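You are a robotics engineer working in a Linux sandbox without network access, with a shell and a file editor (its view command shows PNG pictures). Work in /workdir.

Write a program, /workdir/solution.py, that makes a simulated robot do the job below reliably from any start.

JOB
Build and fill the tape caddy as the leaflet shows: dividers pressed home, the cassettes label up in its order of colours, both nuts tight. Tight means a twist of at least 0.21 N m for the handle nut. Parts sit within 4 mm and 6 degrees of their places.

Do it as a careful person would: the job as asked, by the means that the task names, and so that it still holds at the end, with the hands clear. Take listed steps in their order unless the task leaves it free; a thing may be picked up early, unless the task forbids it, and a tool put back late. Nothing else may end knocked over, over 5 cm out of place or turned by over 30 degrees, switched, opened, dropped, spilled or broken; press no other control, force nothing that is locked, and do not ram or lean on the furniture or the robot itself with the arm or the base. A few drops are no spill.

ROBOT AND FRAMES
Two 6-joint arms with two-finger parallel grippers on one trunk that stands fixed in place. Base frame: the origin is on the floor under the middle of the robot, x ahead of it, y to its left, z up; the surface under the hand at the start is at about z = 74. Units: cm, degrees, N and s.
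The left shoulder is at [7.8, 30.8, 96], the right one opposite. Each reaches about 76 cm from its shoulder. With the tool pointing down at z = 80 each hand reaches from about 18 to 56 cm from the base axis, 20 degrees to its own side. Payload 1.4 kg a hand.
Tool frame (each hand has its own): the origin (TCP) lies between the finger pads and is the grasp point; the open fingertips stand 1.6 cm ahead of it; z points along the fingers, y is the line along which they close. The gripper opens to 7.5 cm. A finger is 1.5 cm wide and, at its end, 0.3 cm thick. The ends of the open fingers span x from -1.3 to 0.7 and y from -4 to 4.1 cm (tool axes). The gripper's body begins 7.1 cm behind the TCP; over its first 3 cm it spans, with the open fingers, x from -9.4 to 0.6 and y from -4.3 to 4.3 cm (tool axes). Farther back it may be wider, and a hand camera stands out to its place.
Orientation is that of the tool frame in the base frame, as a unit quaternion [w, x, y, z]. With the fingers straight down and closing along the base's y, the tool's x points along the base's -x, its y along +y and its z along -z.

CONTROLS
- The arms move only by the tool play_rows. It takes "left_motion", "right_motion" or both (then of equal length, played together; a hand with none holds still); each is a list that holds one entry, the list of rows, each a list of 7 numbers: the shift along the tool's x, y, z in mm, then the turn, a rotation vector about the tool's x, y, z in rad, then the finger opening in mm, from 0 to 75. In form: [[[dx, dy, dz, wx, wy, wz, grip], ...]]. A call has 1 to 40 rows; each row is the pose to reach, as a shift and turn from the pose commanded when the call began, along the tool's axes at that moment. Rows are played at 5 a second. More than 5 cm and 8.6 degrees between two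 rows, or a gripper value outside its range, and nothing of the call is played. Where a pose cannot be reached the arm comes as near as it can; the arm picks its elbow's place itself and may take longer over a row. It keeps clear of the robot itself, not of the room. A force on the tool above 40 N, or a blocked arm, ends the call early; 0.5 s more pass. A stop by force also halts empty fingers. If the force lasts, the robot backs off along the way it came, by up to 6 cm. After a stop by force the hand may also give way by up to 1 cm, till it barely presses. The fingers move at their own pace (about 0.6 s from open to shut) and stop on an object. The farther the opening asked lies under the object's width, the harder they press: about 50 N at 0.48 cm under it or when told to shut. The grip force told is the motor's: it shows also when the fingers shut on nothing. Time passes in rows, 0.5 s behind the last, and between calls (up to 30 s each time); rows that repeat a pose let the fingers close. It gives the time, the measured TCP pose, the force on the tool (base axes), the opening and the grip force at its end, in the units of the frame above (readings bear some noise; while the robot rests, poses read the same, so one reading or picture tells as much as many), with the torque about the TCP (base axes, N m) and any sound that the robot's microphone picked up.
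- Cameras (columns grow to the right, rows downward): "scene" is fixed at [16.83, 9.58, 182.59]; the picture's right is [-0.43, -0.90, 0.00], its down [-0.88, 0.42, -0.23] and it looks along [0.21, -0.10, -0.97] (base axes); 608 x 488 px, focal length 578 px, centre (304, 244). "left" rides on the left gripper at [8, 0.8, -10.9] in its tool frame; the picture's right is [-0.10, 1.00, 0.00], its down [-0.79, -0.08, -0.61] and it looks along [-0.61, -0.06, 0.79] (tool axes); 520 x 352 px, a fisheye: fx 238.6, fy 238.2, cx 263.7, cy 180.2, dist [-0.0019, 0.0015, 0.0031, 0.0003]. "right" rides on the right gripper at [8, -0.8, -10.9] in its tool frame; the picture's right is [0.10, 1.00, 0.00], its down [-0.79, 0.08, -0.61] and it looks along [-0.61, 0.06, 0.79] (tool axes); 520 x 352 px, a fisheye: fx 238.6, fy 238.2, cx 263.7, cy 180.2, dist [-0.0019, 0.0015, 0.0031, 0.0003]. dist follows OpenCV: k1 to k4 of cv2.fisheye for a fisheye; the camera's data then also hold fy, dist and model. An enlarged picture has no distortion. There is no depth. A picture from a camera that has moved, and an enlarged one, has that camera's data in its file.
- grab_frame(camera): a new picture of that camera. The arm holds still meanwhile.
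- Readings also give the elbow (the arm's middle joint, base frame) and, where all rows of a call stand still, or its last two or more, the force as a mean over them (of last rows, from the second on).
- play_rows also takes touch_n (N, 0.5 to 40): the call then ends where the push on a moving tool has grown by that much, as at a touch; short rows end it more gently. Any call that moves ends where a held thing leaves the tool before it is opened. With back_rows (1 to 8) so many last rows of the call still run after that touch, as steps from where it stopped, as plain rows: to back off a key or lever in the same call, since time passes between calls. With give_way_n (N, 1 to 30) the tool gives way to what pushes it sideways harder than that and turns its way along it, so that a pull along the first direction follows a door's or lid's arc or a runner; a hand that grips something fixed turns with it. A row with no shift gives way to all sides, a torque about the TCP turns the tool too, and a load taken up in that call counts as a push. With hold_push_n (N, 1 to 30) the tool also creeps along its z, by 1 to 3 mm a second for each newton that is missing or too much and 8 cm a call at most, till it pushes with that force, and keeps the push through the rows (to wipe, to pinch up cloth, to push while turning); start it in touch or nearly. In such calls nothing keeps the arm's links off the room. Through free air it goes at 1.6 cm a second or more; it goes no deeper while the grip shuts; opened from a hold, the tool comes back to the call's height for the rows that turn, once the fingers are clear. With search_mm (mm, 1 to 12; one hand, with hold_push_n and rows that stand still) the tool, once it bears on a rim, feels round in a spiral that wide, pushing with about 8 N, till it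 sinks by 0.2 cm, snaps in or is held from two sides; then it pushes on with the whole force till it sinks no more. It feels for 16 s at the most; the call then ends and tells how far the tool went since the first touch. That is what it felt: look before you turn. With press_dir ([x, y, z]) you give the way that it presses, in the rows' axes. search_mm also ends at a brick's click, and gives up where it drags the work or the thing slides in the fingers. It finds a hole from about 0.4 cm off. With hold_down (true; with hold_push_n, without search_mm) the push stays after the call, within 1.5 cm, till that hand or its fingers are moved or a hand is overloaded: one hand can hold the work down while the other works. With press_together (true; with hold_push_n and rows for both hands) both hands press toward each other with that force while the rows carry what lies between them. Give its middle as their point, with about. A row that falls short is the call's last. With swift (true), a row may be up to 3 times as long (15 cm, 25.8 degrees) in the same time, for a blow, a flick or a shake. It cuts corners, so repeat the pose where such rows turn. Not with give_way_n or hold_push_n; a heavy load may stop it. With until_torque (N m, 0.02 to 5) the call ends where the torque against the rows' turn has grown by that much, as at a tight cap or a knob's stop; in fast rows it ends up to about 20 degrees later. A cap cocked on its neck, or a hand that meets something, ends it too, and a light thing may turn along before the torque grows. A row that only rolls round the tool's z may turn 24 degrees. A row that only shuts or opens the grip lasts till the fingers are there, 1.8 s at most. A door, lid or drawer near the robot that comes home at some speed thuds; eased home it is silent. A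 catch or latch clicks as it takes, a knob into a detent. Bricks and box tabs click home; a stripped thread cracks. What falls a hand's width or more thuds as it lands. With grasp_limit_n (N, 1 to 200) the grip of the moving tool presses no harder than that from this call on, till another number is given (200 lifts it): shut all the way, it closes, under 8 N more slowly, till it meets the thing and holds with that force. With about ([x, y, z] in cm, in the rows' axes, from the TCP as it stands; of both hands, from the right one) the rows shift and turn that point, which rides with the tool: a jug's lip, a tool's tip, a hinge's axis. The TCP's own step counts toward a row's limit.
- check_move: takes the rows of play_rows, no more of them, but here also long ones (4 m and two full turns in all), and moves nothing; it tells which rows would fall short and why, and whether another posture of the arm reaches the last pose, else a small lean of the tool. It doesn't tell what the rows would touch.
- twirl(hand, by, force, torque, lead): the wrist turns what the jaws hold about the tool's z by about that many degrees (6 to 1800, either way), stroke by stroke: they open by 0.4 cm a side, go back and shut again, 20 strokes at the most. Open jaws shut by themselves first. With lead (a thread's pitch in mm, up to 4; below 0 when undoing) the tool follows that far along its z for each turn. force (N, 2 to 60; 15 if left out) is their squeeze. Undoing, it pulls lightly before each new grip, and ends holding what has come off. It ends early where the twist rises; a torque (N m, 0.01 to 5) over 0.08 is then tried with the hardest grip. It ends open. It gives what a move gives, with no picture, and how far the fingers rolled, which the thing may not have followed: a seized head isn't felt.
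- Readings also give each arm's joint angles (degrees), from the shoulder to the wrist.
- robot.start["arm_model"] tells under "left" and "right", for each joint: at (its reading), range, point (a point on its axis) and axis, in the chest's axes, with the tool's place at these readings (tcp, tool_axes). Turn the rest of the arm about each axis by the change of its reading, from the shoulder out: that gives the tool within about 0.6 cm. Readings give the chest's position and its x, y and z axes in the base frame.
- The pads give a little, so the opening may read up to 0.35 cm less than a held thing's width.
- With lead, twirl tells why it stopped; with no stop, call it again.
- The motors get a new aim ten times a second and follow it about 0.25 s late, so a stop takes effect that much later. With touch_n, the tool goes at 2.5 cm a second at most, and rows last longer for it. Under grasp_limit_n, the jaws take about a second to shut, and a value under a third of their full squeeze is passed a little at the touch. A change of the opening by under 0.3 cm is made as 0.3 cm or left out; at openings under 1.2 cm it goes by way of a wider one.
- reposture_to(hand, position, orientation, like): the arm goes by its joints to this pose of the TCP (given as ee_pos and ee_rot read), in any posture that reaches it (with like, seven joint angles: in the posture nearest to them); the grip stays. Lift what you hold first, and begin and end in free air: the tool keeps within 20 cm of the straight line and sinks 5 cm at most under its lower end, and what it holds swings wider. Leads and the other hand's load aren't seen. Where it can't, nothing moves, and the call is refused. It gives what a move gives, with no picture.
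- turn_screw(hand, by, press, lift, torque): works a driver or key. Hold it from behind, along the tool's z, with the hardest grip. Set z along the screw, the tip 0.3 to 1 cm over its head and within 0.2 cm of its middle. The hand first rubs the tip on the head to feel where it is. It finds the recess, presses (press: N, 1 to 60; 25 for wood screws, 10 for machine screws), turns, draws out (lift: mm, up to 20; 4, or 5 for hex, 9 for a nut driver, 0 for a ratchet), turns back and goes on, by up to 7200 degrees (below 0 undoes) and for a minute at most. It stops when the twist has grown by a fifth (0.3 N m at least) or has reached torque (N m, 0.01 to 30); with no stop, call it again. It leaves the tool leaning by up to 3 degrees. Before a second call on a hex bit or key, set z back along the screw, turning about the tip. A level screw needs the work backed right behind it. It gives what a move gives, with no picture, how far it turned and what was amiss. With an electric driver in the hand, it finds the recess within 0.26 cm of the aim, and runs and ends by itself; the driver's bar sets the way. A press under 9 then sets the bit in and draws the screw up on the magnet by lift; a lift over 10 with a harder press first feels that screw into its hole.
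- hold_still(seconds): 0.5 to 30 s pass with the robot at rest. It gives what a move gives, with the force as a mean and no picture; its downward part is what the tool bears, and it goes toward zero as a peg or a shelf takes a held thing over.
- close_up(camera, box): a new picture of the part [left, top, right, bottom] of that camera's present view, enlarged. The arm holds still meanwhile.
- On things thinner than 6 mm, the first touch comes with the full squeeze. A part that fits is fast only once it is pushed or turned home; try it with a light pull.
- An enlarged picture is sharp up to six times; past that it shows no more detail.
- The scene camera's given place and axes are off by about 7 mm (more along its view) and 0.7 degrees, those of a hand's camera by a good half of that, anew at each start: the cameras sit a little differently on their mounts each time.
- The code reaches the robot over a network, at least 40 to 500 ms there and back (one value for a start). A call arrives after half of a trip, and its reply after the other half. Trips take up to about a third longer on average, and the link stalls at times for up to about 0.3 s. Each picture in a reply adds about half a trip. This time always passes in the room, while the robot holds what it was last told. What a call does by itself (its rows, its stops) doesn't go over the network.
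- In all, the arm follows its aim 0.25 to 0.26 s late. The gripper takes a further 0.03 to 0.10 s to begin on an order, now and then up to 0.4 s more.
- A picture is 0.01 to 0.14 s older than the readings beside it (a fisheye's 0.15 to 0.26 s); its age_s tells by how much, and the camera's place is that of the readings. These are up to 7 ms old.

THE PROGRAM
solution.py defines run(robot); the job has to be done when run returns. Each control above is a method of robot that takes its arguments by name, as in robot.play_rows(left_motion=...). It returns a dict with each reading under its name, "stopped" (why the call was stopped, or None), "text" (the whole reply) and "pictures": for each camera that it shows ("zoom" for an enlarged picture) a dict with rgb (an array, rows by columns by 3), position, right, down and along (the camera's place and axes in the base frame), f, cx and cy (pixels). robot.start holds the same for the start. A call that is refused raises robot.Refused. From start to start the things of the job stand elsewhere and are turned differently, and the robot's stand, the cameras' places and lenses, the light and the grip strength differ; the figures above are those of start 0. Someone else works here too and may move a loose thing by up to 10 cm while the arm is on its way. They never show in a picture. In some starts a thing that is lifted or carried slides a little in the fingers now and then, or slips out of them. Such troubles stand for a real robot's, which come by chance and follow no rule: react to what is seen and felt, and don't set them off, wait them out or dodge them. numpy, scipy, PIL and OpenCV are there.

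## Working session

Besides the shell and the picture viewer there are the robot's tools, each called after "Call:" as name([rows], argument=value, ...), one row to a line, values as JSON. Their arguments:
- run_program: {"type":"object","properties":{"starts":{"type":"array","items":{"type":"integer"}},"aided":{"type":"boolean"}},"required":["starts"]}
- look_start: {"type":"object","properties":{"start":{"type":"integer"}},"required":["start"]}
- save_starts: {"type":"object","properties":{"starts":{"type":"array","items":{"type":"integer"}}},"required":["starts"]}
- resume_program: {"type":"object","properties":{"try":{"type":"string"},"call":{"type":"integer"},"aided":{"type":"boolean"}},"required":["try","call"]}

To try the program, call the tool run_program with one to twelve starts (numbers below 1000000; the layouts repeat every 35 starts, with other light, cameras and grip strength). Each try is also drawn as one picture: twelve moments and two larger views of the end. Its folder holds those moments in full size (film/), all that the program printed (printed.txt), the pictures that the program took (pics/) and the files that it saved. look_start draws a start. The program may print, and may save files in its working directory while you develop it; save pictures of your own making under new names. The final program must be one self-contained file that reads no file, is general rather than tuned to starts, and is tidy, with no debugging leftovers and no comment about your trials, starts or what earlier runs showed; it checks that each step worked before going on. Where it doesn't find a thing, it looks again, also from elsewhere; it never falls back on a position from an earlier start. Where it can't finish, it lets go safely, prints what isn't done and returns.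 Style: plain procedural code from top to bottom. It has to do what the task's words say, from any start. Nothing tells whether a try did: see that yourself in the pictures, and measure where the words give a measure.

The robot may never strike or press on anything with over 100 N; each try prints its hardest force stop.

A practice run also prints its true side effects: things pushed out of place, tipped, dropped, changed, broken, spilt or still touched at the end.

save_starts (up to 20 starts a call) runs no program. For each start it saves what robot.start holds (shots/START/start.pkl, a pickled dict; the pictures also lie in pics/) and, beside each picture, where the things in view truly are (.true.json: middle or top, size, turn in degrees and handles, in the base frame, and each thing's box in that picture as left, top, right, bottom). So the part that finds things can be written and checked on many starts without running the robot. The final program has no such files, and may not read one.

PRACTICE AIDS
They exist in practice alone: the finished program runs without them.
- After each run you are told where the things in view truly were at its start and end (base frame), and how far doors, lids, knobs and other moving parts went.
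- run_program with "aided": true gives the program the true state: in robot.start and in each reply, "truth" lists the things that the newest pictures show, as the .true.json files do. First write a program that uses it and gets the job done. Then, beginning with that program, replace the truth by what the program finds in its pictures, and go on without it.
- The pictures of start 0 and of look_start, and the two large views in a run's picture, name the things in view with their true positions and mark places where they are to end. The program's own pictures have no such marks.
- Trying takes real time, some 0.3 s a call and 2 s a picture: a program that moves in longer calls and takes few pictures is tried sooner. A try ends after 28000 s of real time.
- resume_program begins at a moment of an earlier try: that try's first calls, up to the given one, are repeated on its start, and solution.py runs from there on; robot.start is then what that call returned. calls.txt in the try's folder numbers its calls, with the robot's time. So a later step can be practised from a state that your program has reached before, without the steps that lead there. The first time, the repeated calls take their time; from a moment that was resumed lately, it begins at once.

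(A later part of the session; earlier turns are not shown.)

```bash
cd /workdir && cat src/act.py && cat src/state.py && cat src/screw.py
```

```text
# ---------------------------------------------------------------- picking up and putting down

SQUEEZE = dict(divider=200, upright=200, handle=200, cassette=20, nut=30, bottle=12, base=30)
STIFFNESS = np.array([4.0, 3.6, 3.6, 0.23, 0.25, 0.2]) / DEG


def feel(hand):
    """What the arm reads now, to be compared with later readings."""
    return np.clip(ARM[hand]["force"][2], -3, 3) / 2, min(lag(hand), 0.4)


def touching(hand, free=(0.0, 0.0), more=0.0):
    """Whether the tool bears on something, by a force beyond what the joints' friction shows in free air."""
    least = max(3.5, 3 * np.median(ARM[hand]["unrest"])) + more
    return ARM[hand]["force"][2] > free[0] + least and lag(hand) > free[1] + 0.05 or lag(hand) > free[1] + 0.9


def levers(hand, q, point):
    """The joints' torques, in N m, for each newton along x, y and z at a point given in the tool frame."""
    T, points, axes = forward(hand, q)
    return np.cross(axes, (apply(T, point) - points) / 100)


def bent(hand):
    """How far the load bends the arm upward, which its motors don't read."""
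    lever = levers(hand, ARM[hand]["joints"], 0 * UP)[:, 2]
    return 100 * lever @ (VALUE[hand + " sag"] * lever) * max(ARM[hand]["force"][2] - 1.5, 0)


def push(hand, rest, point, force):
    """Command the soft joints beyond a posture so that a point of the tool pushes straight down with a force."""
    low, high = ARM[hand]["range"].T + np.array([[0.02], [-0.02]])
    T = forward(hand, np.clip(rest - force * levers(hand, rest, point)[:, 2] / STIFFNESS, low, high))[0]
    return play(hand, line(ARM[hand]["command"], T, 0.4, 2 * DEG) + [T])


def relax(hand):
    """Take the command back to where the arm is, till it hardly presses."""
    for _ in range(4):
        T = forward(hand, ARM[hand]["joints"])[0]
        if np.linalg.norm(ARM[hand]["force"]) < 4 and np.abs(offset(T, ARM[hand]["command"])[3:]).max() < DEG:
            break
        play(hand, line(ARM[hand]["command"], T, 0.5) + [T])


def settle(hand, goal, points, tolerance):
    """Correct the tool's pose till points that ride with it are this near to their places."""
    for _ in range(7):
        miss = np.linalg.norm((apply(where(hand), points) - apply(goal, points)) * [1, 1, 0.3], axis=1).max()
        if miss < tolerance or np.linalg.norm(ARM[hand]["force"]) > 14:
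            break
        nudge(hand, goal, gain=1.0 if miss > 0.3 else 0.75)
        tolerance *= 1.12
    log("settled", _, miss, ARM[hand]["force"])


def sink(hand, depth, step=0.5, aim=None):
    """Move the command straight down, whatever the tool meets, and sideways halfway to over the pose aimed at."""
    T, command = where(hand), ARM[hand]["command"]
    over = T if aim is None else moved(T, 0.5 * offset(T, up(T[2, 3] - aim[2, 3]) @ aim))
    goal = command @ inv(reading_for(hand, T)) @ reading_for(hand, up(-depth) @ over)
    return play(hand, line(command, goal, step) + [goal])


def workable(hand, T, path, name, opening):
    """Whether the arm can follow a path without the gripper or the arm touching other things."""
    there = np.array(path) @ T
    q, room = solve(hand, there)
    balls = [place_balls(there, hand_balls(hand, round(opening, 1))), arm_balls(hand, q)[..., :5, :]]
    return room.min() > 0.3 and clearance(np.concatenate(balls, -2), obstacles([name])).min() > 0.03


def hover_height(hand, T, least):
    """The lowest height over a tool pose at which the hand is in free air, or the freest within reach."""
    heights = least + np.arange(0, 7, 0.75)
    room = solve(hand, up(heights) @ T)[1]
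    gap = clearance(place_balls(up(heights) @ T, carried_balls(hand)), obstacles(), 1.5)
    return heights[np.argmax(np.where(np.minimum.accumulate(room) > 0.5, gap, -9))]


def forget(name):
    """A thing isn't where it was thought to be: from now on its place is unknown."""
    log("LOST", name)
    LAST_SEEN[name] = THING[name].get("fell from", where(name))[:3, 3] * [1, 1, 0] + TABLE * UP
    if PARENT[name] in HANDS:
        ARM[PARENT[name]].update(held=None, grip=75.0)
    PARENT[name] = None
    ROOM["moved"].add(name)
    del THING[name]


def in_place(name):
    """Ask the scene camera whether the base or the rack still stands where it did, and note it if not."""
    if look("scene", [name], border=40)[name] is False or not THING[name].get("in sight"):
        log("SHIFTED", name)
        ROOM["moved"].add(name)
    return name not in ROOM["moved"]


def check_things(camera, names, **options):
    """Look, and forget the parts that are gone. Tells whether all things are still where they were."""
    gone = [name for name, verdict in look(camera, names, ends=True, **options).items()
            if verdict is False and PARENT[name] in (None, "rack")]
    shifted = [name for name in FIXTURES if any(name in (n, PARENT[n]) for n in gone) and not in_place(name)]
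    lost = [name for name in gone if name not in FIXTURES and PARENT[name] not in shifted]
    for name in lost:
        forget(name)
    return not (lost or shifted)


def check_table():
    """Whether all that is loose on the table still is where it was."""
    loose = [name for name in THING if PARENT[name] is None and name != "leaflet"]
    for name in loose:
        loosen(name, slack(name, 0.02, 0.1))
    return check_things("scene", loose)


def approach(hand, goal, also):
    """Go to a posture, but stop short of it to see whether anything was moved meanwhile."""
    return reach(hand, goal, also, 12) and check_table() and reach(hand, goal, also)


def check_hold(name):
    """Look how a part lies in the fingers now. Tells whether it is still there."""
    if not holding(name):
        forget(name)
        return False
    loosen(name, slack(name, 0.04, 0.5))
    look(PARENT[name], [name], ends=True)
    return True


def over_base(name):
    return box_gap(where(name)[:3, 3] * [1, 1, 0] + (TABLE + 1) * UP, where("base"), np.array([16.6, 6.6, 2])) < 0


def close_in(name, hand, G, opening):
    """Bring the tool down to the pose G in a thing's frame, checking on the way that the thing is still there.
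    Tells whether it got there."""
    a = ARM[hand]
    a["grip"] = 10 * opening
    tips = np.array([(0, s * a["grip"] / 20, 1.5) for s in (-1, 1)])
    for short in (12, 0):
        T = where(name) @ G
        height = hover_height(hand, T, 2.0)
        if not reach(hand, solve_exactly(hand, up(height) @ T), [solve_exactly(hand, T)], short):
            return False
        loosen(name, slack(name, 0.03, 0.3))
        if short and not check_table() or not check_things(hand, [name], neighbours=True, border=120 if short else 30):
            return False
        if np.abs(offset(T, where(name) @ G) / [1, 1, 1, 0.2, 0.2, 0.2]).max() > 1.2:
            return False
        if not workable(hand, where(name) @ G, PICK_PATH, name, a["grip"] / 10):
            log("not workable")
            return False
    settle(hand, up(height) @ where(name) @ G, tips, 0.2)
    for level in np.linspace(height, 0, int(height / 1.3) + 2)[1:]:
        nudge(hand, up(level) @ where(name) @ G)
        if touching(hand, more=3):
            log("BLOCKED on pick", level, lag(hand), a["force"])
            rise(hand, height)
            return False
    look(hand, [name])
    settle(hand, where(name) @ G, tips, 0.13)
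    return True


def grip(name, hand, G, width, opening):
    """Shut the fingers on a thing. Tells whether they hold it."""
    if not close_in(name, hand, G, opening):
        return False
    set_grip(hand, 0, grasp_limit_n=SQUEEZE[kind_of(name)])
    log("gripped", name, ARM[hand]["gap"], width)
    if width - 0.4 < ARM[hand]["gap"] < width + 0.25:
        return True
    set_grip(hand, opening)
    loosen(name, slack(name, 0.4, 6))
    rise(hand, hover_height(hand, where(hand), 2.0))
    return False


def pick(name, hand, start, G, width):
    """Grip a part and lift it. Tells whether that worked."""
    kind = THING[name]["kind"]
    turn_block(name, pose((inv(where(name)) @ start)[:3, :3], 0 * UP) if kind in ROUND else np.eye(4))
    if not grip(name, hand, G, width, opening_for(kind, width)):
        return False
    take_hold(name, hand, width)
    rise(hand, HOVER[kind] + 0.5 if kind == "cassette" or over_base(name) else 3.5)
    return check_hold(name)


def take_hold(name, hand, width):
    """Tell the filter that the fingers have shut on a part, which lies flat and centred between them."""
    attach(name, hand)
    ARM[hand]["held"], THING[name]["width"] = name, width
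    T = VALUE[name]
    A = adjoint(inv(T))
    loosen(name, A @ variances([0.03, 0.3, 0.03], [3, 0.6, 3]) @ A.T)
    axis = T[:3, np.argmax(np.abs(T[1, :3]))]
    T = pose(rot(np.cross(axis * np.sign(axis[1]), [0, 1, 0])), 0 * UP) @ T
    observe(hand, name, shift([0, -T[1, 3], 0]) @ T, A @ variances([5, 0.04, 5], [0.4, 30, 0.4]) @ A.T)


def let_go(name, parent, rest, noise):
    """Open the fingers; the part then rests at about this pose in its new parent's frame. Lifts the hand clear."""
    hand = PARENT[name]
    relax(hand)
    attach(name, parent)
    loosen(name, variances(0.1, 1.5))
    observe(parent, name, rest, noise)
    ARM[hand]["held"] = None
    set_grip(hand, opening_for(THING[name]["kind"], THING[name]["width"]))
    rise(hand, hover_height(hand, where(hand), 3.0) + 0.5)


def put(name, goal):
    """Set a held part down on the table. Tells whether that worked."""
    hand = PARENT[name]
    T = goal @ inv(VALUE[name])
    height = hover_height(hand, T, 2.5)
    there = approach(hand, solve_exactly(hand, up(height) @ T), [solve_exactly(hand, T)])
    if not check_hold(name) or not there:
        return False
    T = goal @ inv(VALUE[name])
    if not workable(hand, T, PICK_PATH, name, opening_for(THING[name]["kind"], THING[name]["width"])):
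        log("not workable")
        return False
    nudge(hand, up(0.55) @ T, 1.0)
    settle(hand, up(0.55) @ T, apply(VALUE[name], part_balls(THING[name]["kind"])[::5, :3]), 0.25)
    free = feel(hand)
    for _ in range(7):
        sink(hand, 0.22, 0.15)
        log("put", where(name)[2, 3] - goal[2, 3], lag(hand), ARM[hand]["force"])
        if touching(hand, free) or where(name)[2, 3] < goal[2, 3] - 0.12:
            break
    let_go(name, None, goal, level_cov(goal, 5, 30))
    return check_things(hand, [name], border=30)


# ---------------------------------------------------------------- the filter: calibration and poses

VALUE, BLOCK, PARENT, THING, LAST_SEEN = {}, {}, {}, {}, {}
FILTER = {"cov": np.zeros((0, 0))}


def variances(cm, degrees):
    return np.diag(np.r_[np.broadcast_to(cm, 3), np.broadcast_to(degrees, 3) * DEG] ** 2)


def set_block(name, value, cov, parent=None):
    """Start or restart six states of the filter: a pose in its parent's frame, or one number for each joint."""
    if name not in BLOCK:
        BLOCK[name] = slice(len(FILTER["cov"]), len(FILTER["cov"]) + 6)
        FILTER["cov"] = np.pad(FILTER["cov"], (0, 6))
    own, P = BLOCK[name], FILTER["cov"]
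    P[own, :] = P[:, own] = 0
    P[own, own] = cov
    VALUE[name], PARENT[name] = value, parent


def loosen(name, cov):
    FILTER["cov"][BLOCK[name], BLOCK[name]] += cov


def level_cov(T, cm, degrees, lean=0.03):
    """The uncertainty, in its own axes, of a thing that rests on a level surface."""
    A = adjoint(pose(T[:3, :3].T, 0 * UP))
    return A @ variances([cm, cm, 0.1 * lean], [lean, lean, degrees]) @ A.T


PLAY = np.array([0.08, 0.06, 0.06, 0.15, 0.12, 0.2]) * DEG


def start_filter(start):
    load_arms(start)
    set_block("scene camera", camera_pose(start["pictures"]["scene"]), variances([0.6, 0.6, 1.0], 0.6))
    for hand in HANDS:
        a, tool = ARM[hand], read_pose(start, hand)
        a.update(mount=inv(tool) @ camera_pose(start["pictures"][hand]), lens=start["pictures"][hand], command=tool,
                 joints=inverse(hand, tool)[0], gap=start[hand + "_finger_gap"], grip=75.0, held=None,
                 adrift=False, claims=[], force=np.zeros(3), unrest=[2.0])
        set_block(hand + " foot", shift(a["foot"]), variances(0.7, [0.6, 0.9, 0.2]))
        set_block(hand + " zero", np.zeros(6), variances(np.array([0.8, 0.8, 0.8]) * DEG, 2.2))
        set_block(hand + " sag", np.array([0, 0.04, 0.02, 0.55, 0.7, 0.5]) * DEG,
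                  variances(np.array([0.01, 0.05, 0.08]) * DEG, [0.3, 0.3, 0.5]))
        set_block(hand + " play", np.zeros(6), np.diag(PLAY ** 2))
        set_block(hand + " camera", a["mount"], variances(0.3, 0.35), hand)


def note_joints(hand, q):
    """Take in new joint readings. What was known of a joint's play fades as the joint moves."""
    keep = np.exp(-np.abs(q - ARM[hand]["joints"]) / (3 * DEG))
    own, P = BLOCK[hand + " play"], FILTER["cov"]
    P[own, :] *= keep[:, None]
    P[:, own] *= keep
    P[own, own] += np.diag(PLAY ** 2 * (1 - keep ** 2))
    VALUE[hand + " play"] = VALUE[hand + " play"] * keep
    ARM[hand]["joints"] = q


def foot_error(hand):
    return VALUE[hand + " foot"] @ shift(-ARM[hand]["foot"])


def joint_error(hand, q):
    return VALUE[hand + " zero"] + VALUE[hand + " sag"] * gravity_torques(hand, q) + VALUE[hand + " play"]


def frame(name):
    """The true pose of a hand, a camera or a thing, and how it moves with the filter's states."""
    if name is None:
        return np.eye(4), np.zeros((6, len(FILTER["cov"])))
    if name not in HANDS:
        T, J = frame(PARENT[name])
        T = T @ VALUE[name]
        J[:, BLOCK[name]] += adjoint(T)
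        return T, J
    q, J = ARM[name]["joints"], frame(None)[1]
    T, points, axes = forward(name, q + joint_error(name, q))
    screws = adjoint(foot_error(name)) @ np.vstack([np.cross(points, axes).T, axes.T])
    J[:, BLOCK[name + " zero"]] = J[:, BLOCK[name + " play"]] = screws
    J[:, BLOCK[name + " sag"]] = screws * gravity_torques(name, q)
    J[:, BLOCK[name + " foot"]] = adjoint(VALUE[name + " foot"])
    return foot_error(name) @ T, J


def where(name):
    if name in HANDS:
        return frame(name)[0]
    return VALUE[name] if PARENT[name] is None else where(PARENT[name]) @ VALUE[name]


def relative(a, b):
    """The pose of b as seen from a, its rates with the filter's states and its covariance in b's axes."""
    (Ta, Ja), (Tb, Jb) = frame(a), frame(b)
    H = adjoint(inv(Tb)) @ (Jb - Ja)
    return inv(Ta) @ Tb, H, H @ FILTER["cov"] @ H.T


def update_filter(H, before, change, after):
    """A measurement has changed a relative pose by change, and its covariance from before to after."""
    gain = np.linalg.solve(before, H @ FILTER["cov"]).T
    P = FILTER["cov"] - gain @ (before - after) @ gain.T
    FILTER["cov"] = (P + P.T) / 2
    step = gain @ change
    for name, own in BLOCK.items():
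        VALUE[name] = moved(VALUE[name], step[own]) if VALUE[name].ndim == 2 else VALUE[name] + step[own]


def solve(hand, T):
    """Rough joint readings that bring the true tool to the poses T, and the room left to the limits."""
    return inverse(hand, inv(foot_error(hand)) @ T, VALUE[hand + " zero"])


def solve_exactly(hand, T):
    q = inverse(hand, inv(foot_error(hand)) @ T)[0]
    return q - joint_error(hand, q - joint_error(hand, q))


def turn_block(name, F):
    """Give a thing other axes, turned by F, without changing what is known of it."""
    A, own, P = adjoint(inv(F)), BLOCK[name], FILTER["cov"]
    VALUE[name] = VALUE[name] @ F
    P[own, :] = A @ P[own, :]
    P[:, own] = P[:, own] @ A.T


def tie(name, to, noise):
    """Make a new thing's error follow that of the frame it was found from, but for the noise."""
    _, H, cov = relative(to, name)
    P, gain = FILTER["cov"], np.zeros(H.T.shape)
    gain[BLOCK[name]] = np.linalg.solve(cov + noise, H @ P).T[BLOCK[name]]
    A = np.eye(len(P)) - gain @ H
    FILTER["cov"] = A @ P @ A.T + gain @ noise @ gain.T


def attach(name, parent):
    """From now on a thing rides with this hand or thing (None: it stays where it is)."""
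    T, H, cov = relative(parent, name)
    own, P = BLOCK[name], FILTER["cov"]
    cross = H @ P
    P[own, :], P[:, own] = cross, cross.T
    P[own, own] = cov
    VALUE[name], PARENT[name] = T, parent


def observe(a, b, T, noise):
    """Tell the filter that b lies at T as seen from a, with this covariance in b's axes."""
    T0, H, cov = relative(a, b)
    gain = cov @ np.linalg.inv(cov + noise)
    update_filter(H, cov, gain @ offset(T0, T), cov - gain @ cov)


# ---------------------------------------------------------------- screwing a nut down

NUT_HOME, LEAD, STRIDE, TIGHT = PLATE + 12.85, 0.125, 10 * DEG, 0.36


def best_stroke(name, whim):
    """The hand, the grasp and the angles from and to which a nut on its rod is turned farthest in one go."""
    G, _, cost = grasps("nut")
    some = np.flatnonzero(G[:, 2, 2] < -0.3)
    G, cost, turns = G[some], cost[some] + whim * RANDOM.random(len(some)), np.arange(0, -72, -1) * STRIDE
    home = where("base") @ shift([VALUE[name][0, 3], 0, NUT_HOME])
    T, boxes, best = (home @ spin(turns[:36]) @ G[:, None]).reshape(-1, 4, 4), obstacles([name]), (0, None)
    for hand in HANDS:
        crowd = np.where(np.minimum(solve(hand, T)[1], solve(hand, up(1.5) @ T)[1]) > 4, 0, np.inf)
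        crowd[crowd == 0] = crowd_cost(hand, T[crowd == 0], np.full(np.sum(crowd == 0), 4.0), [np.eye(4)], boxes)
        for most, worth in ((0.38, 1.0), (0.6, 0.6)):
            free, run = np.tile(crowd.reshape(-1, 36) < most, 2), np.zeros((len(G), 72))
            for k in range(1, 72):
                run[:, k] = (run[:, k - 1] + 1) * (free[:, k] & free[:, k - 1])
            score = worth * np.minimum(run, 20) / (cost + 0.5 * (1 + G[:, 2, 2]))[:, None]
            g, k = np.unravel_index(np.argmax(score), score.shape)
            if score[g, k] > best[0]:
                best = (score[g, k], (hand, G[g], turns[k] + min(run[g, k], 24) * STRIDE, turns[k]))
    return best[1]


def swing(hand, centre, angle):
    """Turn the tool about the plumb line through a point. While the fingers are shut, it sinks with the thread."""
    slope = LEAD / (2 * np.pi) * (ARM[hand]["grip"] == 0)
    angles = np.linspace(0, angle, int(abs(angle) / (7 * DEG)) + 2)
    return follow(hand, [up(slope * a) @ about(centre, a) @ where(hand) for a in angles[1:]])


def wrench(hand, centre, span):
    """Turn a nut on in small steps with the hardest grip, unless it proves free.
    Gives the highest twist felt, in N m, and the angle turned."""
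    set_grip(hand, 0, grasp_limit_n=200)
    peak, turned = 0.0, 0.0
    while peak < TIGHT and turned < min(span, (9 if peak < 0.12 else 70) * DEG):
        reply = swing(hand, centre, -2.5 * DEG)
        twist = reply[hand + "_wrist_torque"][2] + np.cross(where(hand)[:3, 3] - centre, ARM[hand]["force"])[2] / 100
        peak, turned = max(peak, twist), turned + 2.5 * DEG
        log("twist", twist, ARM[hand]["force"], reply.get("heard"))
    return peak, turned


def tighten(name, whim):
    """Run a nut that sits on its rod down, stroke by stroke, and pull it tight. Tells whether it is."""
    stroke = best_stroke(name, whim)
    if stroke is None:
        return False
    hand, G, first, last = stroke
    tips, tight, pulls = np.array([(0, s * 2.3, 1.5) for s in (-1, 1)]), False, 0

    def tool(angle):
        return where("base") @ shift(VALUE[name][:3, 3]) @ spin(angle) @ G

    ARM[hand]["grip"], planned, top = 46.0, tool(first), VALUE[name][2, 3]
    hover = up(hover_height(hand, planned, 1.5)) @ planned
    log("STROKE", hand, (first - last) / DEG, G[2, 2], G[:3, 3])
    sweep = [solve_exactly(hand, tool(angle)) for angle in np.linspace(first, last, 5)]
    if not approach(hand, solve_exactly(hand, hover), sweep):
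        return False
    settle(hand, hover, tips, 0.25)
    for turns in np.arange(0, 12, (first - last) / (2 * np.pi)):
        loosen(name, variances([0.01, 0.01, 0.08], 0.1))
        loosen("base", slack("base", 0.03, 0.1))
        if look(hand, ["base"], corners_of(name), 200)["base"] is False and not in_place("base"):
            break
        gone, height = look(hand, [name], border=20)[name] is False, VALUE[name][2, 3]
        log("NUT", turns, VALUE[name][:3, 3], where("base")[:3, 3])
        idle = height > max(top - LEAD * (turns - 3) / 2, NUT_HOME + 0.3)
        if gone or idle or np.linalg.norm((tool(first) - planned)[:2, 3]) > 1:
            break
        settle(hand, tool(first), tips, 0.13)
        centre, peak, turned = where(name)[:3, 3], 0, 0
        if height < NUT_HOME + 0.22:
            peak, turned = wrench(hand, centre, first - last)
            pulls += peak > 0.28
            tight = peak > TIGHT or pulls > 2
        if peak < 0.2:
            set_grip(hand, 0, grasp_limit_n=18)
            if height > SEAT["nut"] - 0.2:
                sink(hand, 0.15)
            swing(hand, centre, last - first + turned)
        set_grip(hand, 4.6)
        if tight:
            break
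        sink(hand, -0.5)
        swing(hand, centre, first - last if peak < 0.2 else turned)
    rise(hand, hover_height(hand, where(hand), 2.5))
    if not tight and VALUE[name][2, 3] > SEAT["nut"] - 0.4 and not ROOM["moved"]:
        THING[name]["seat"] = VALUE[name]
        inspect(name, hand)
    return tight
```

```bash
cd /workdir && cat src/look.py && cat src/parts.py
```

```text
# ---------------------------------------------------------------- looking

def log(*words):
    pass


def keep(*words):
    pass


def dump(*words):
    pass


def checkpoint(*words):
    pass


def adopt(pic, camera):
    """Tie a new picture to the filter; a hand camera's place tells that arm's joint readings."""
    if camera in HANDS:
        note_joints(camera, inverse(camera, camera_pose(pic) @ inv(ARM[camera]["mount"]))[0])
    return dict(pic, camera=camera)


def surroundings(pic, without=()):
    """All known solids near a picture's field of view, in the camera's frame."""
    view = inv(where(pic["camera"] + " camera"))
    pic["up"] = view[:3, 2]
    solids = [pair for hand in HANDS for pair in arm_solids(hand, hand != pic["camera"])]
    for name, thing in THING.items():
        if name not in without:
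            solids += spread_out(thing["shape"], where(name))
    h, w = pic["rgb"].shape[:2]
    corners = rays(pic, np.array([[0, 0], [w, 0], [0, h], [w, h]], float))
    axis = unit(corners.mean(0))
    opening = np.arccos((corners @ axis).min())
    near = []
    for T, s in solids:
        T = view @ T
        dist = np.linalg.norm(T[:3, 3])
        if dist < s["reach"] or np.arccos(T[:3, 3] @ axis / dist) < opening + np.arcsin(s["reach"] / dist) + 0.1:
            near.append((T, s))
    return near


def picture_noise(name, T):
    """What one picture cannot tell about a thing's pose: mostly its distance, and more so for a small thing."""
    size = 2 * THING[name]["shape"][0]["reach"]
    sight = inv(T)[:3, 3]
    cov = variances(0.008, 0.03 + 1.2 / size)
    cov[:3, :3] += np.outer(sight, sight) * (0.015 / size) ** 2
    return cov


def riders(name):
    return [n for n in THING if PARENT[n] == name]


def fit_thing(pic, name, extra=None):
    """Match a thing in a picture near where the filter expects it, without yet believing the result.
    With extra uncertainty, what rides on the thing is matched along with it."""
    T0, H, cov = relative(pic["camera"] + " camera", name)
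    cov, family = cov + picture_noise(name, T0), [] if extra is None else riders(name)
    before, others = cov if extra is None else cov + extra, surroundings(pic, [name] + family)
    shape = THING[name]["shape"] + [dict(s, T=T) for n in family for T, s in spread_out(THING[n]["shape"], VALUE[n])]
    T, after, share, count = match(pic, T0, before, lambda T, step: edge_samples(pic, T, shape, others, step))
    change = offset(T0, T)
    return dict(H=H, before=before, after=after, change=change, share=share, count=count, extra=extra,
                surprise=change @ np.linalg.solve(cov, change))


def believe(fit):
    update_filter(fit["H"], fit["before"], fit["change"], fit["after"])


def corners_of(name):
    thing = THING[name]
    signs = np.array(np.meshgrid([-1, 1], [-1, 1], [-1, 1])).reshape(3, -1).T
    return apply(where(name), np.vstack([apply(T, signs * half) for T, half in thing["blocks"]]))


def snapshot(camera, points=None, border=8):
    """A new picture: the camera's whole view, or an enlarged one of the part that holds the points."""
    robot = LINK["robot"]
    if points is not None:
        lens = ARM[camera]["lens"] if camera in HANDS else ROOM["lens"]
        h, w = lens["rgb"].shape[:2]
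        P = apply(inv(where(camera + " camera")), points)
        uv = project(lens, P[P[:, 2] > 1])
        if len(uv):
            low, high = np.clip(uv.min(0) - border, 0, [w, h]), np.clip(uv.max(0) + border, 0, [w, h])
            middle, half = (low + high) / 2, np.maximum((high - low) / 2, w / 13)
            frame_box = np.clip(np.r_[middle - half, middle + half], 0, [w, h, w, h]).astype(int)
            if (high - low).min() > 4 and half.max() < (150 if camera in HANDS else 280):
                return adopt(robot.close_up(camera=camera, box=frame_box.tolist())["pictures"]["zoom"], camera)
    return adopt(robot.grab_frame(camera=camera)["pictures"][camera], camera)


FINGER_OUTER = [(0.6, y, z) for y, z in ((4.18, 0.6), (4.29, 0), (4.43, -0.8),
                                         (4.69, -1.6), (5.11, -2.6), (5.94, -4.6))]
FINGER_INNER = [(x, 3.75, z) for x, z in ((-4.33, -3.8), (-3.72, -3), (-3.07, -2), (-2.44, -1), (-1.85, 0))]
FINGER_TIP = [(0.6, 3.86, 1.54), (0.6, 3.88, 1.54)]


def calibrate_mount(hand, pics):
    """Find where the camera sits from the open fingers' outline in the mean of several pictures."""
    pic = {key: pics[0][key] for key in ("f", "fy", "cx", "cy", "dist")}
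    pic["rgb"] = np.mean([p["rgb"] for p in pics], 0)
    X, tangent, edge = [], [], []
    for s in (-1, 1):
        for chain in (FINGER_OUTER, FINGER_INNER, FINGER_TIP):
            for a, b in zip(np.array(chain) * [1, s, 1], np.array(chain[1:]) * [1, s, 1]):
                X += [a + (b - a) * k for k in (0.17, 0.5, 0.83)]
                tangent += [s * unit(b - a)] * 3
                edge += [len(edge)] * 3

    def sample(T, _):
        P = apply(T, X)
        along = unit(project(pic, apply(T, np.array(X) + 0.01 * np.array(tangent))) - project(pic, P))
        return dict(X=np.array(X), across=along[:, ::-1] * [1, -1], change=np.full((len(X), 3), 3 ** -0.5),
                    known=np.ones(len(X), bool), edge=np.array(edge), dist=np.linalg.norm(P, axis=1))

    T0, H, cov = relative(hand + " camera", hand)
    cov = cov + variances(0.04, 0.6)
    T, after, share, _ = match(pic, T0, cov, sample)
    log("mount", hand, share, T[:3, 3], T0[:3, 3])
    if share > 0.6:
        update_filter(H, cov, offset(T0, T), after)
    return share > 0.6


def share_seen(hand, C, points, hidden=()):
    """The share of the points that the hand's camera would see from the pose C."""
    mount, held = VALUE[hand + " camera"], ARM[hand]["held"]
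    own = spread_out(hand_shape(round(ARM[hand]["grip"] / 10 if held is None else ARM[hand]["gap"], 1)), inv(mount))
    own += spread_out(THING[held]["shape"][:1], inv(mount) @ VALUE[held]) if held else []
    solids = arm_solids(other(hand)) + [pair for name, thing in THING.items() if name not in (*hidden, held)
                                        for pair in spread_out(thing["shape"][:1], where(name))]
    P = apply(inv(C), points)
    seen = in_view(ARM[hand]["lens"], project(ARM[hand]["lens"], P), 12) & (cast(0 * UP, unit(P), own)[1] < 0)
    return np.mean(seen & (cast(C[:3, 3], unit(points - C[:3, 3]), solids)[0] > np.linalg.norm(P, axis=1) - 0.4))


def find_view(hand, points, distances, liking=None, hidden=(), slopes=(28, 85)):
    """A posture from which the hand's camera sees the points well, or None. liking(sight) adds a cost."""
    rng, n = RANDOM, 5000
    target = (points.min(0) + points.max(0)) / 2
    az, slope = rng.uniform(0, 2 * np.pi, n), rng.uniform(*slopes, n) * DEG
    sight = -np.column_stack([np.cos(slope) * np.cos(az), np.cos(slope) * np.sin(az), np.sin(slope)])
    right = unit(np.cross(sight, rng.standard_normal((n, 3))))
    aim = Rotation.from_rotvec(np.column_stack([rng.uniform(-24, -8, n), rng.uniform(-10, 10, n), np.zeros(n)]) * DEG)
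    C = pose(np.stack([right, np.cross(sight, right), sight], -1) @ aim.as_matrix(),
             target - sight * rng.uniform(*distances, (n, 1)))
    q, room = solve(hand, C @ inv(VALUE[hand + " camera"]))
    cost = travel(ARM[hand]["joints"], q) / 60 + (liking(sight) if liking else 0) + 0.1 * np.maximum(12 - room, 0)
    order = np.flatnonzero(room > 4)
    order = order[np.argsort(cost[order])][:400]
    order = order[posture_gap(hand, q[order], obstacles()) > 2.5] if len(order) else order
    best = (np.inf, None)
    for k in order[:50]:
        if cost[k] > best[0]:
            break
        seen = share_seen(hand, C[k], points, hidden)
        if cost[k] + 6 * (1 - seen) < best[0] and seen > 0.3:
            best = (cost[k] + 6 * (1 - seen), q[k])
    return best[1]


def take_view(hand, points, distances, **options):
    """Bring a hand's camera to where it sees the points; the other arm makes way if need be. Tells whether it did."""
    for retry in (False, True):
        if not retry or park(other(hand)):
            q = find_view(hand, points, distances, **options)
            if q is not None and reach(hand, q):
                return True
    return False


# Where on an end face its mark lies, and two places beside the mark.
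MARKED = dict(divider=(DOWEL, 1.0, 2.55), upright=(DOWEL, 1.0, 2.55), cassette=(2.7, 3.9, 4.7))


def read_ends(pic, name):
    """Find which face of a divider or an upright has the dowel holes, and make that its bottom, or which face of
    a cassette has the label, and make that its top. A clearer view overrules an earlier one."""
    kind = THING[name]["kind"]
    if kind not in MARKED or PARENT[name] == "base":
        return
    T, solids, labelled = relative(pic["camera"] + " camera", name)[0], surroundings(pic, [name]), kind == "cassette"
    for side in (-1, 1):
        P = apply(T, [[(dx, s * y + dy, side * SIZE[kind][2] / 2) for dx in (-0.1, 0, 0.1) for dy in (-0.1, 0, 0.1)]
                      for y in MARKED[kind] for s in (-1, 1)])
        dist, uv = np.linalg.norm(P, axis=-1), project(pic, P)
        facing = -side * unit(P[0, 4]) @ T[:3, 2]
        seen = in_view(pic, uv[:, 4], 4) & (cast(0 * UP, unit(P[:, 4]), solids)[0] > dist[:, 4] - 0.3)
        if facing < 0.5 or facing * pic["f"] / dist.mean() < 10:
            continue
        rgb = pick_pixels(smooth(pic, 0.8), uv).mean(1)
        light = 1 / (rgb.min(1) + 10) if labelled else rgb.sum(1)
        ratios = [2 * light[k] / (light[k + 2] + light[k + 4]) for k in (0, 1) if seen[k::2].all()]
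        marked = bool(ratios) and max(ratios) < 0.75
        plain = bool(ratios) and min(ratios) > 0.92
        if plain and labelled:
            plain = likeness(pick_pixels(tones(pic), uv[seen]), name).mean() > 0.3
        clarity = facing * len(ratios) * (1.5 if marked else plain)
        log("holes", name, side, facing, np.array(ratios), marked, plain, THING[name].get("oriented"))
        if clarity > THING[name].get("oriented", 0.7):
            if marked == ((side > 0) != labelled):
                log("FLIP", name)
                turn_block(name, FLIP)
            THING[name]["oriented"] = min(clarity, 1.4)
            return


def read_nut(pic, name):
    """Turn a nut's pose over if the picture shows its collar on the other side."""
    plain = fit_thing(pic, name)
    if PARENT[name] != "base" and plain["share"] < 0.75 and plain["count"] > 35:
        shares = []
        for _ in range(2):
            shares.append(fit_thing(pic, name, slack(name, 0.4, 4))["share"])
            turn_block(name, FLIP)
        log("nut sides", name, np.array(shares))
        if shares[1] > max(shares[0] + 0.15, 0.65):
            log("FLIP", name)
            turn_block(name, FLIP)


def slack(name, cm, degrees):
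    """The covariance, in its own axes, with which a thing may have slid in the fingers or on the table."""
    if PARENT[name] not in HANDS:
        return level_cov(where(name), cm, degrees)
    A = adjoint(inv(VALUE[name]))
    return A @ variances([cm, 0.02 * cm, cm], [0.1 * degrees, degrees, 0.1 * degrees]) @ A.T


def vanished(pic, name):
    """Whether the bare table shows where a thing should be."""
    P = apply(relative(pic["camera"] + " camera", name)[0], skin(THING[name]["kind"])[0])
    P = P + 0.25 * (P.mean(0) - P)
    uv, depth = project(pic, P), cast(0 * UP, unit(P), surroundings(pic, [name]))[0]
    seen = (P[:, 2] > 2) & in_view(pic, uv, 4) & (depth > np.linalg.norm(P, axis=1))
    return seen.mean() > 0.4 and np.mean(likeness(pick_pixels(tones(pic), uv[seen]), "table") > 0.5) > 0.4


def track(pic, name):
    """Update a thing from a picture, searching wider if it isn't quite where it was expected.
    Gives True if it was found, False if it is not there and None if the picture can't tell."""
    fit = near = fit_thing(pic, name)
    good = 0.68 if name in FIXTURES else 0.78
    if fit["count"] < 12:
        return False if vanished(pic, name) else None
    for cm, degrees in ((0.4, 4), (1.3, 12)):
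        strained = fit["surprise"] > 30 and fit["extra"] is None
        if (fit["share"] < good or strained) and PARENT[name] != "base":
            wider = fit_thing(pic, name, slack(name, cm, degrees))
            gain = (wider["share"] - 0.3) * wider["count"] - (fit["share"] - 0.3) * fit["count"]
            if wider["share"] > 0.6 and wider["count"] > 15 and gain > (-1 if strained else 5 + 0.1 * fit["count"]):
                fit = wider
    log("track", pic["camera"], name, "share", fit["share"], fit["count"], "surprise", fit["surprise"],
        fit["change"] * [1, 1, 1, 57, 57, 57], "" if fit["extra"] is None else "WIDE")
    jumped = fit["extra"] is not None and fit["surprise"] > 150
    plain = fit["count"] > 27 and (pic["camera"] in HANDS or THING[name].get("in sight"))
    if name in FIXTURES and (jumped or plain and fit["share"] < 0.55):
        return False
    if fit["share"] < 0.5:
        return False if plain and fit["share"] < 0.4 or vanished(pic, name) else None
    if pic["camera"] == "scene":
        THING[name]["in sight"] = True
    if name in FIXTURES and fit["surprise"] < 20 and near["surprise"] < 30 and near["share"] > 0.5:
        fit = near
    if fit["extra"] is not None:
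        loosen(name, fit["extra"])
    believe(fit)
    return True


def look(camera, names, points=None, border=10, neighbours=False, ends=False):
    """Take a picture of the things and update them, and if asked all others in it. Gives track's verdicts."""
    pic = snapshot(camera, np.vstack([corners_of(name) for name in names]) if points is None else points, border)
    dump(pic, names)
    for name in names:
        if ends and THING[name]["kind"] == "nut":
            read_nut(pic, name)
    verdicts = {name: track(pic, name) for name in names}
    view = inv(where(camera + " camera"))
    for name in [n for n in THING if neighbours and n not in names and n != "leaflet"]:
        P = apply(view, where(name)[:3, 3])
        if P[2] > 3 and np.linalg.norm(P) < 42 and in_view(pic, project(pic, P), 5):
            verdicts[name] = track(pic, name)
    for name in verdicts:
        if ends and verdicts[name]:
            read_ends(pic, name)
    keep(pic, list(verdicts))
    return verdicts


# ---------------------------------------------------------------- the parts and the robot as solids

PLATE, RAIL, MIDDLE, PITCH, ROD, ROD_TOP, DOWEL, RECESS = 2.0, 0.9, -2.4, 3.35, 12.025, 15.4, 1.9, 13.7
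RODS = [MIDDLE - ROD, MIDDLE + ROD]
COLOURS = ("green", "red", "blue", "yellow", "purple", "orange", "black")
SIZE = dict(divider=(1.4, 6.0, 3.8), upright=(2.0, 5.6, 10.5), cassette=(1.7, 10.9, 6.9), handle=(27.0, 2.6, 1.6),
            nut=(2.9, 2.9, 1.5), bottle=(3.0, 3.0, 7.4), rack=(23.7, 12.4, 2.4), leaflet=(0.2, 41.7, 29.8),
            base=(33.2, 13.2, PLATE))
FIXTURES, ROUND = ("base", "rack", "leaflet"), ("nut", "bottle")
RACK_SLOTS = [np.array([3.3 * (k - 3), 0, 2.85]) for k in range(7)]
PANEL = np.array([-0.11, -10.0, -10.3])


def base_shape():
    shape = [box([0, 0, PLATE / 2], SIZE["base"], "brown", 0.02), hole([RECESS, 0, PLATE], 1.62)]
    shape += [box([MIDDLE, s * 6.1, PLATE + RAIL / 2], [22.0, 1.0, RAIL], "brown", 0.2) for s in (-1, 1)]
    shape += [cone([x, 0, PLATE], 0.38, ROD_TOP - PLATE - 0.1, "steel", edges="sides") for x in RODS]
    shape += [cone([x, 0, ROD_TOP - 0.1], (0.38, 0.3), 0.1, "steel", edges="top") for x in RODS]
    for x in RODS + [MIDDLE + PITCH * (k - 2.5) for k in range(6)]:
        for y in (-DOWEL, DOWEL):
            shape += [cone([x, y, PLATE], 0.3, 0.9, "pale", edges="sides"),
                      cone([x, y, PLATE + 0.9], (0.3, 0.18), 0.2, "pale", edges="top")]
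    return shape


def part_shape(kind, colour=None):
    """A part's solids about its middle; the base has its origin on the table."""
    if kind == "base":
        return base_shape()
    if kind == "divider":
        return [box([0, 0, 0], SIZE[kind], "pale", 0.08)]
    if kind == "upright":
        return [box([0, 0, 0], SIZE[kind], "brown", 0.05), hole([0, 0, 5.25], 0.47), hole([0, 0, -5.25], 0.47)]
    if kind == "handle":
        return [box([0, 0, 0], SIZE[kind], "pale", 0.08)] + [
            hole([x, 0, z], 0.49) for x in (-ROD, ROD) for z in (-0.8, 0.8)]
    if kind == "cassette":
        return [box([0, 0, 0], SIZE[kind], colour, 0.1), box([0, 0, 3.45], [1.14, 6.25, 0.02], "white"),
                box([0, 0, 0.3], [1.72, 9.0, 4.4], "sticker", edges=False)]
    if kind == "nut":
        return [cone([0, 0, -0.25], 1.48, 1.0, "brass"), cone([0, 0, -0.75], 0.9, 0.5, "brass", edges="sides foot"),
                hole([0, 0, 0.75], 0.43), hole([0, 0, -0.75], 0.43)]
    if kind == "bottle":
        return [cone([0, 0, -3.7], 1.51, 5.25, "white", edges="sides foot"),
                cone([0, 0, 1.55], (1.51, 0.9), 0.75, "white", edges=""), cone([0, 0, 2.33], 0.88, 1.37, "cap")]
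    if kind == "leaflet":
        return [box([0, 0, 0], SIZE[kind], "paper"), box(PANEL, [0.02, 17.2, 6.85], "panel")]
    return [box([0, 0, 0], SIZE[kind], "tray", 0.05)] + [
        dict(s, T=shift(slot) @ s["T"]) for slot in RACK_SLOTS for s in part_shape("cassette", "mixed")]


def part_blocks(kind):
    """The boxes (pose, half sizes) that stand for a part when paths are checked."""
    if kind == "leaflet":
        return [(shift([1.5, 0, 0]), np.array([2.2, 21.8, 15.8]))]
    if kind != "base":
        return [(np.eye(4), np.array(SIZE[kind]) / 2)]
    boxes = [([0, 0, 1.0], [16.6, 6.6, 1.0])]
    for s in (-1, 1):
        boxes += [([MIDDLE, s * 6.1, 2.45], [11.0, 0.5, 0.45]), ([MIDDLE, s * DOWEL, 2.55], [ROD + 0.3, 0.3, 0.55]),
                  ([MIDDLE + s * ROD, 0, ROD_TOP / 2], [0.45, 0.45, ROD_TOP / 2])]
    return [(shift(centre), np.array(half)) for centre, half in boxes]


@lru_cache(None)
def part_balls(kind):
    """Points on a part's edges and faces, as balls with no radius."""
    half = np.array(SIZE[kind]) / 2
    grid = np.stack(np.meshgrid(*[np.linspace(-h, h, int(h / 0.55) + 2) for h in half]), -1).reshape(-1, 3)
    grid = grid[np.sum(np.isclose(np.abs(grid), half), 1) >= 2]
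    if kind in ("nut", "bottle"):
        grid[:, :2] = unit(grid[:, :2]) * half[0]
    return np.column_stack([grid, np.zeros(len(grid))])


def kind_of(name):
    return "cassette" if name in COLOURS else name.split()[0]


def add_thing(name, T, cov, parent=None):
    THING[name] = dict(kind=kind_of(name), shape=part_shape(kind_of(name), name), blocks=part_blocks(kind_of(name)))
    set_block(name, T, cov, parent)


FINGER = [(1.6, -0.6, 0.3), (0.9, -1.2, 0.45), (0.2, -1.85, 0.55), (-0.5, -2.4, 0.65), (-1.2, -3.0, 0.78),
          (-2.4, -4.1, 1.3), (-3.6, -5.5, 1.85), (-4.4, -7.2, 2.2), (-4.9, -9.4, 2.5), (-6.7, -9.4, 2.5)]


@lru_cache(64)
def hand_shape(gap, grow=0.15):
    solids = []
    for s in (-1, 1):
        for part in (FINGER[:5], FINGER[4:7], FINGER[6:]):
            solids.append(hull([(x, s * (gap / 2 + t), z) for z, back, thick in part
                                for x in (back, 0.65) for t in (0, thick)], grow))
    solids.append(hull([(x, y, z) for x in (-9.5, 1.0) for y in (-6.3, 6.3) for z in (-6.0, -8.6)], grow))
    solids.append(hull([(x, y, z) for x in (-7.5, -1.3) for y in (-3.2, 3.2) for z in (-8.6, -20)], grow))
    return solids


@lru_cache(64)
def hand_balls(hand, gap):
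    """The gripper as balls (x, y, z, radius) in the tool frame, with more margin far from the fingertips."""
    balls = []
    for z, back, thick in FINGER:
        for x in np.linspace(back, 0.6, int((0.6 - back) / 1.2) + 2):
            balls += [(x, s * (gap / 2 + t), z, np.clip(-0.05 * (z + 1), 0, 0.25)) for s in (-1, 1) for t in (0, thick)]
    balls += [(x, y, -7.7, 1.35) for x in np.linspace(-8.5, -0.3, 6) for y in np.linspace(-3.4, 3.4, 5)]
    balls += [(-4.4, 0, z, 3.4) for z in (-10.3, -12.3, -14.3)] + [(-8.2, 0, -9.6, 2.0)]
    side = 0.85 if hand == "left" else -0.85
    balls += [(x, side, -12.1, 1.0) for x in np.linspace(-1, 7, 7)] + [(8.6, side, -11.8, 1.75)]
    return np.array(balls)


def arm_balls(hand, q):
    """The wrist, forearm and upper arm as balls, for joint readings of any leading shape."""
    a = ARM[hand]
    q = q + VALUE[hand + " zero"]
    az, pitch = q[..., 0] * a["side"], q[..., 1] + q[..., 2] + q[..., 3]

    def ray(angle):
        return np.stack([np.sin(angle) * np.cos(az), np.sin(angle) * np.sin(az), np.cos(angle)], -1)

    shoulder = [a["foot"][0], a["foot"][1], a["height"]] + a["out"] * ray(az * 0 + np.pi / 2)
    elbow = shoulder + a["upper"] * ray(q[..., 1])
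    fourth = elbow + a["fore"] * ray(q[..., 1] + q[..., 2] - a["bend"])
    wrist = fourth + a["drop"] * ray(pitch)
    points = [wrist, wrist + 5.0 * ray(pitch - np.pi / 2)]
    points += [fourth - back * ray(q[..., 1] + q[..., 2]) for back in (0, 6, 12, 18)]
    points += [elbow + (shoulder - elbow) * k for k in (0, 0.33, 0.66, 1.0)]
    radii = np.array([3.8, 3.8, 4.6, 3.8, 4.0, 5.6, 5.5, 4.0, 4.0, 5.0])
    points = apply(foot_error(hand), np.stack(points, -2))
    return np.concatenate([points, np.broadcast_to(radii[:, None], points.shape[:-1] + (1,))], -1)


@lru_cache(16)
def lump(radius):
    return hull(radius * unit(np.array(np.meshgrid(*[[-1, 0, 1]] * 3)).reshape(3, -1).T), 0.0)


def arm_solids(hand, with_camera=True):
    T = where(hand)
    solids = spread_out(hand_shape(round(ARM[hand]["gap"], 1)), T)
    if with_camera:
        solids += [(T @ shift([x, 0, -12]), lump(r)) for x, r in ((1.5, 1.6), (4.5, 1.6), (8.5, 2.6))]
    balls = arm_balls(hand, ARM[hand]["joints"])
    return solids + [(shift(b[:3]), lump(round(b[3] + 1.2, 1))) for b in (*balls, *(balls[2:-1] + balls[3:]) / 2)]
```

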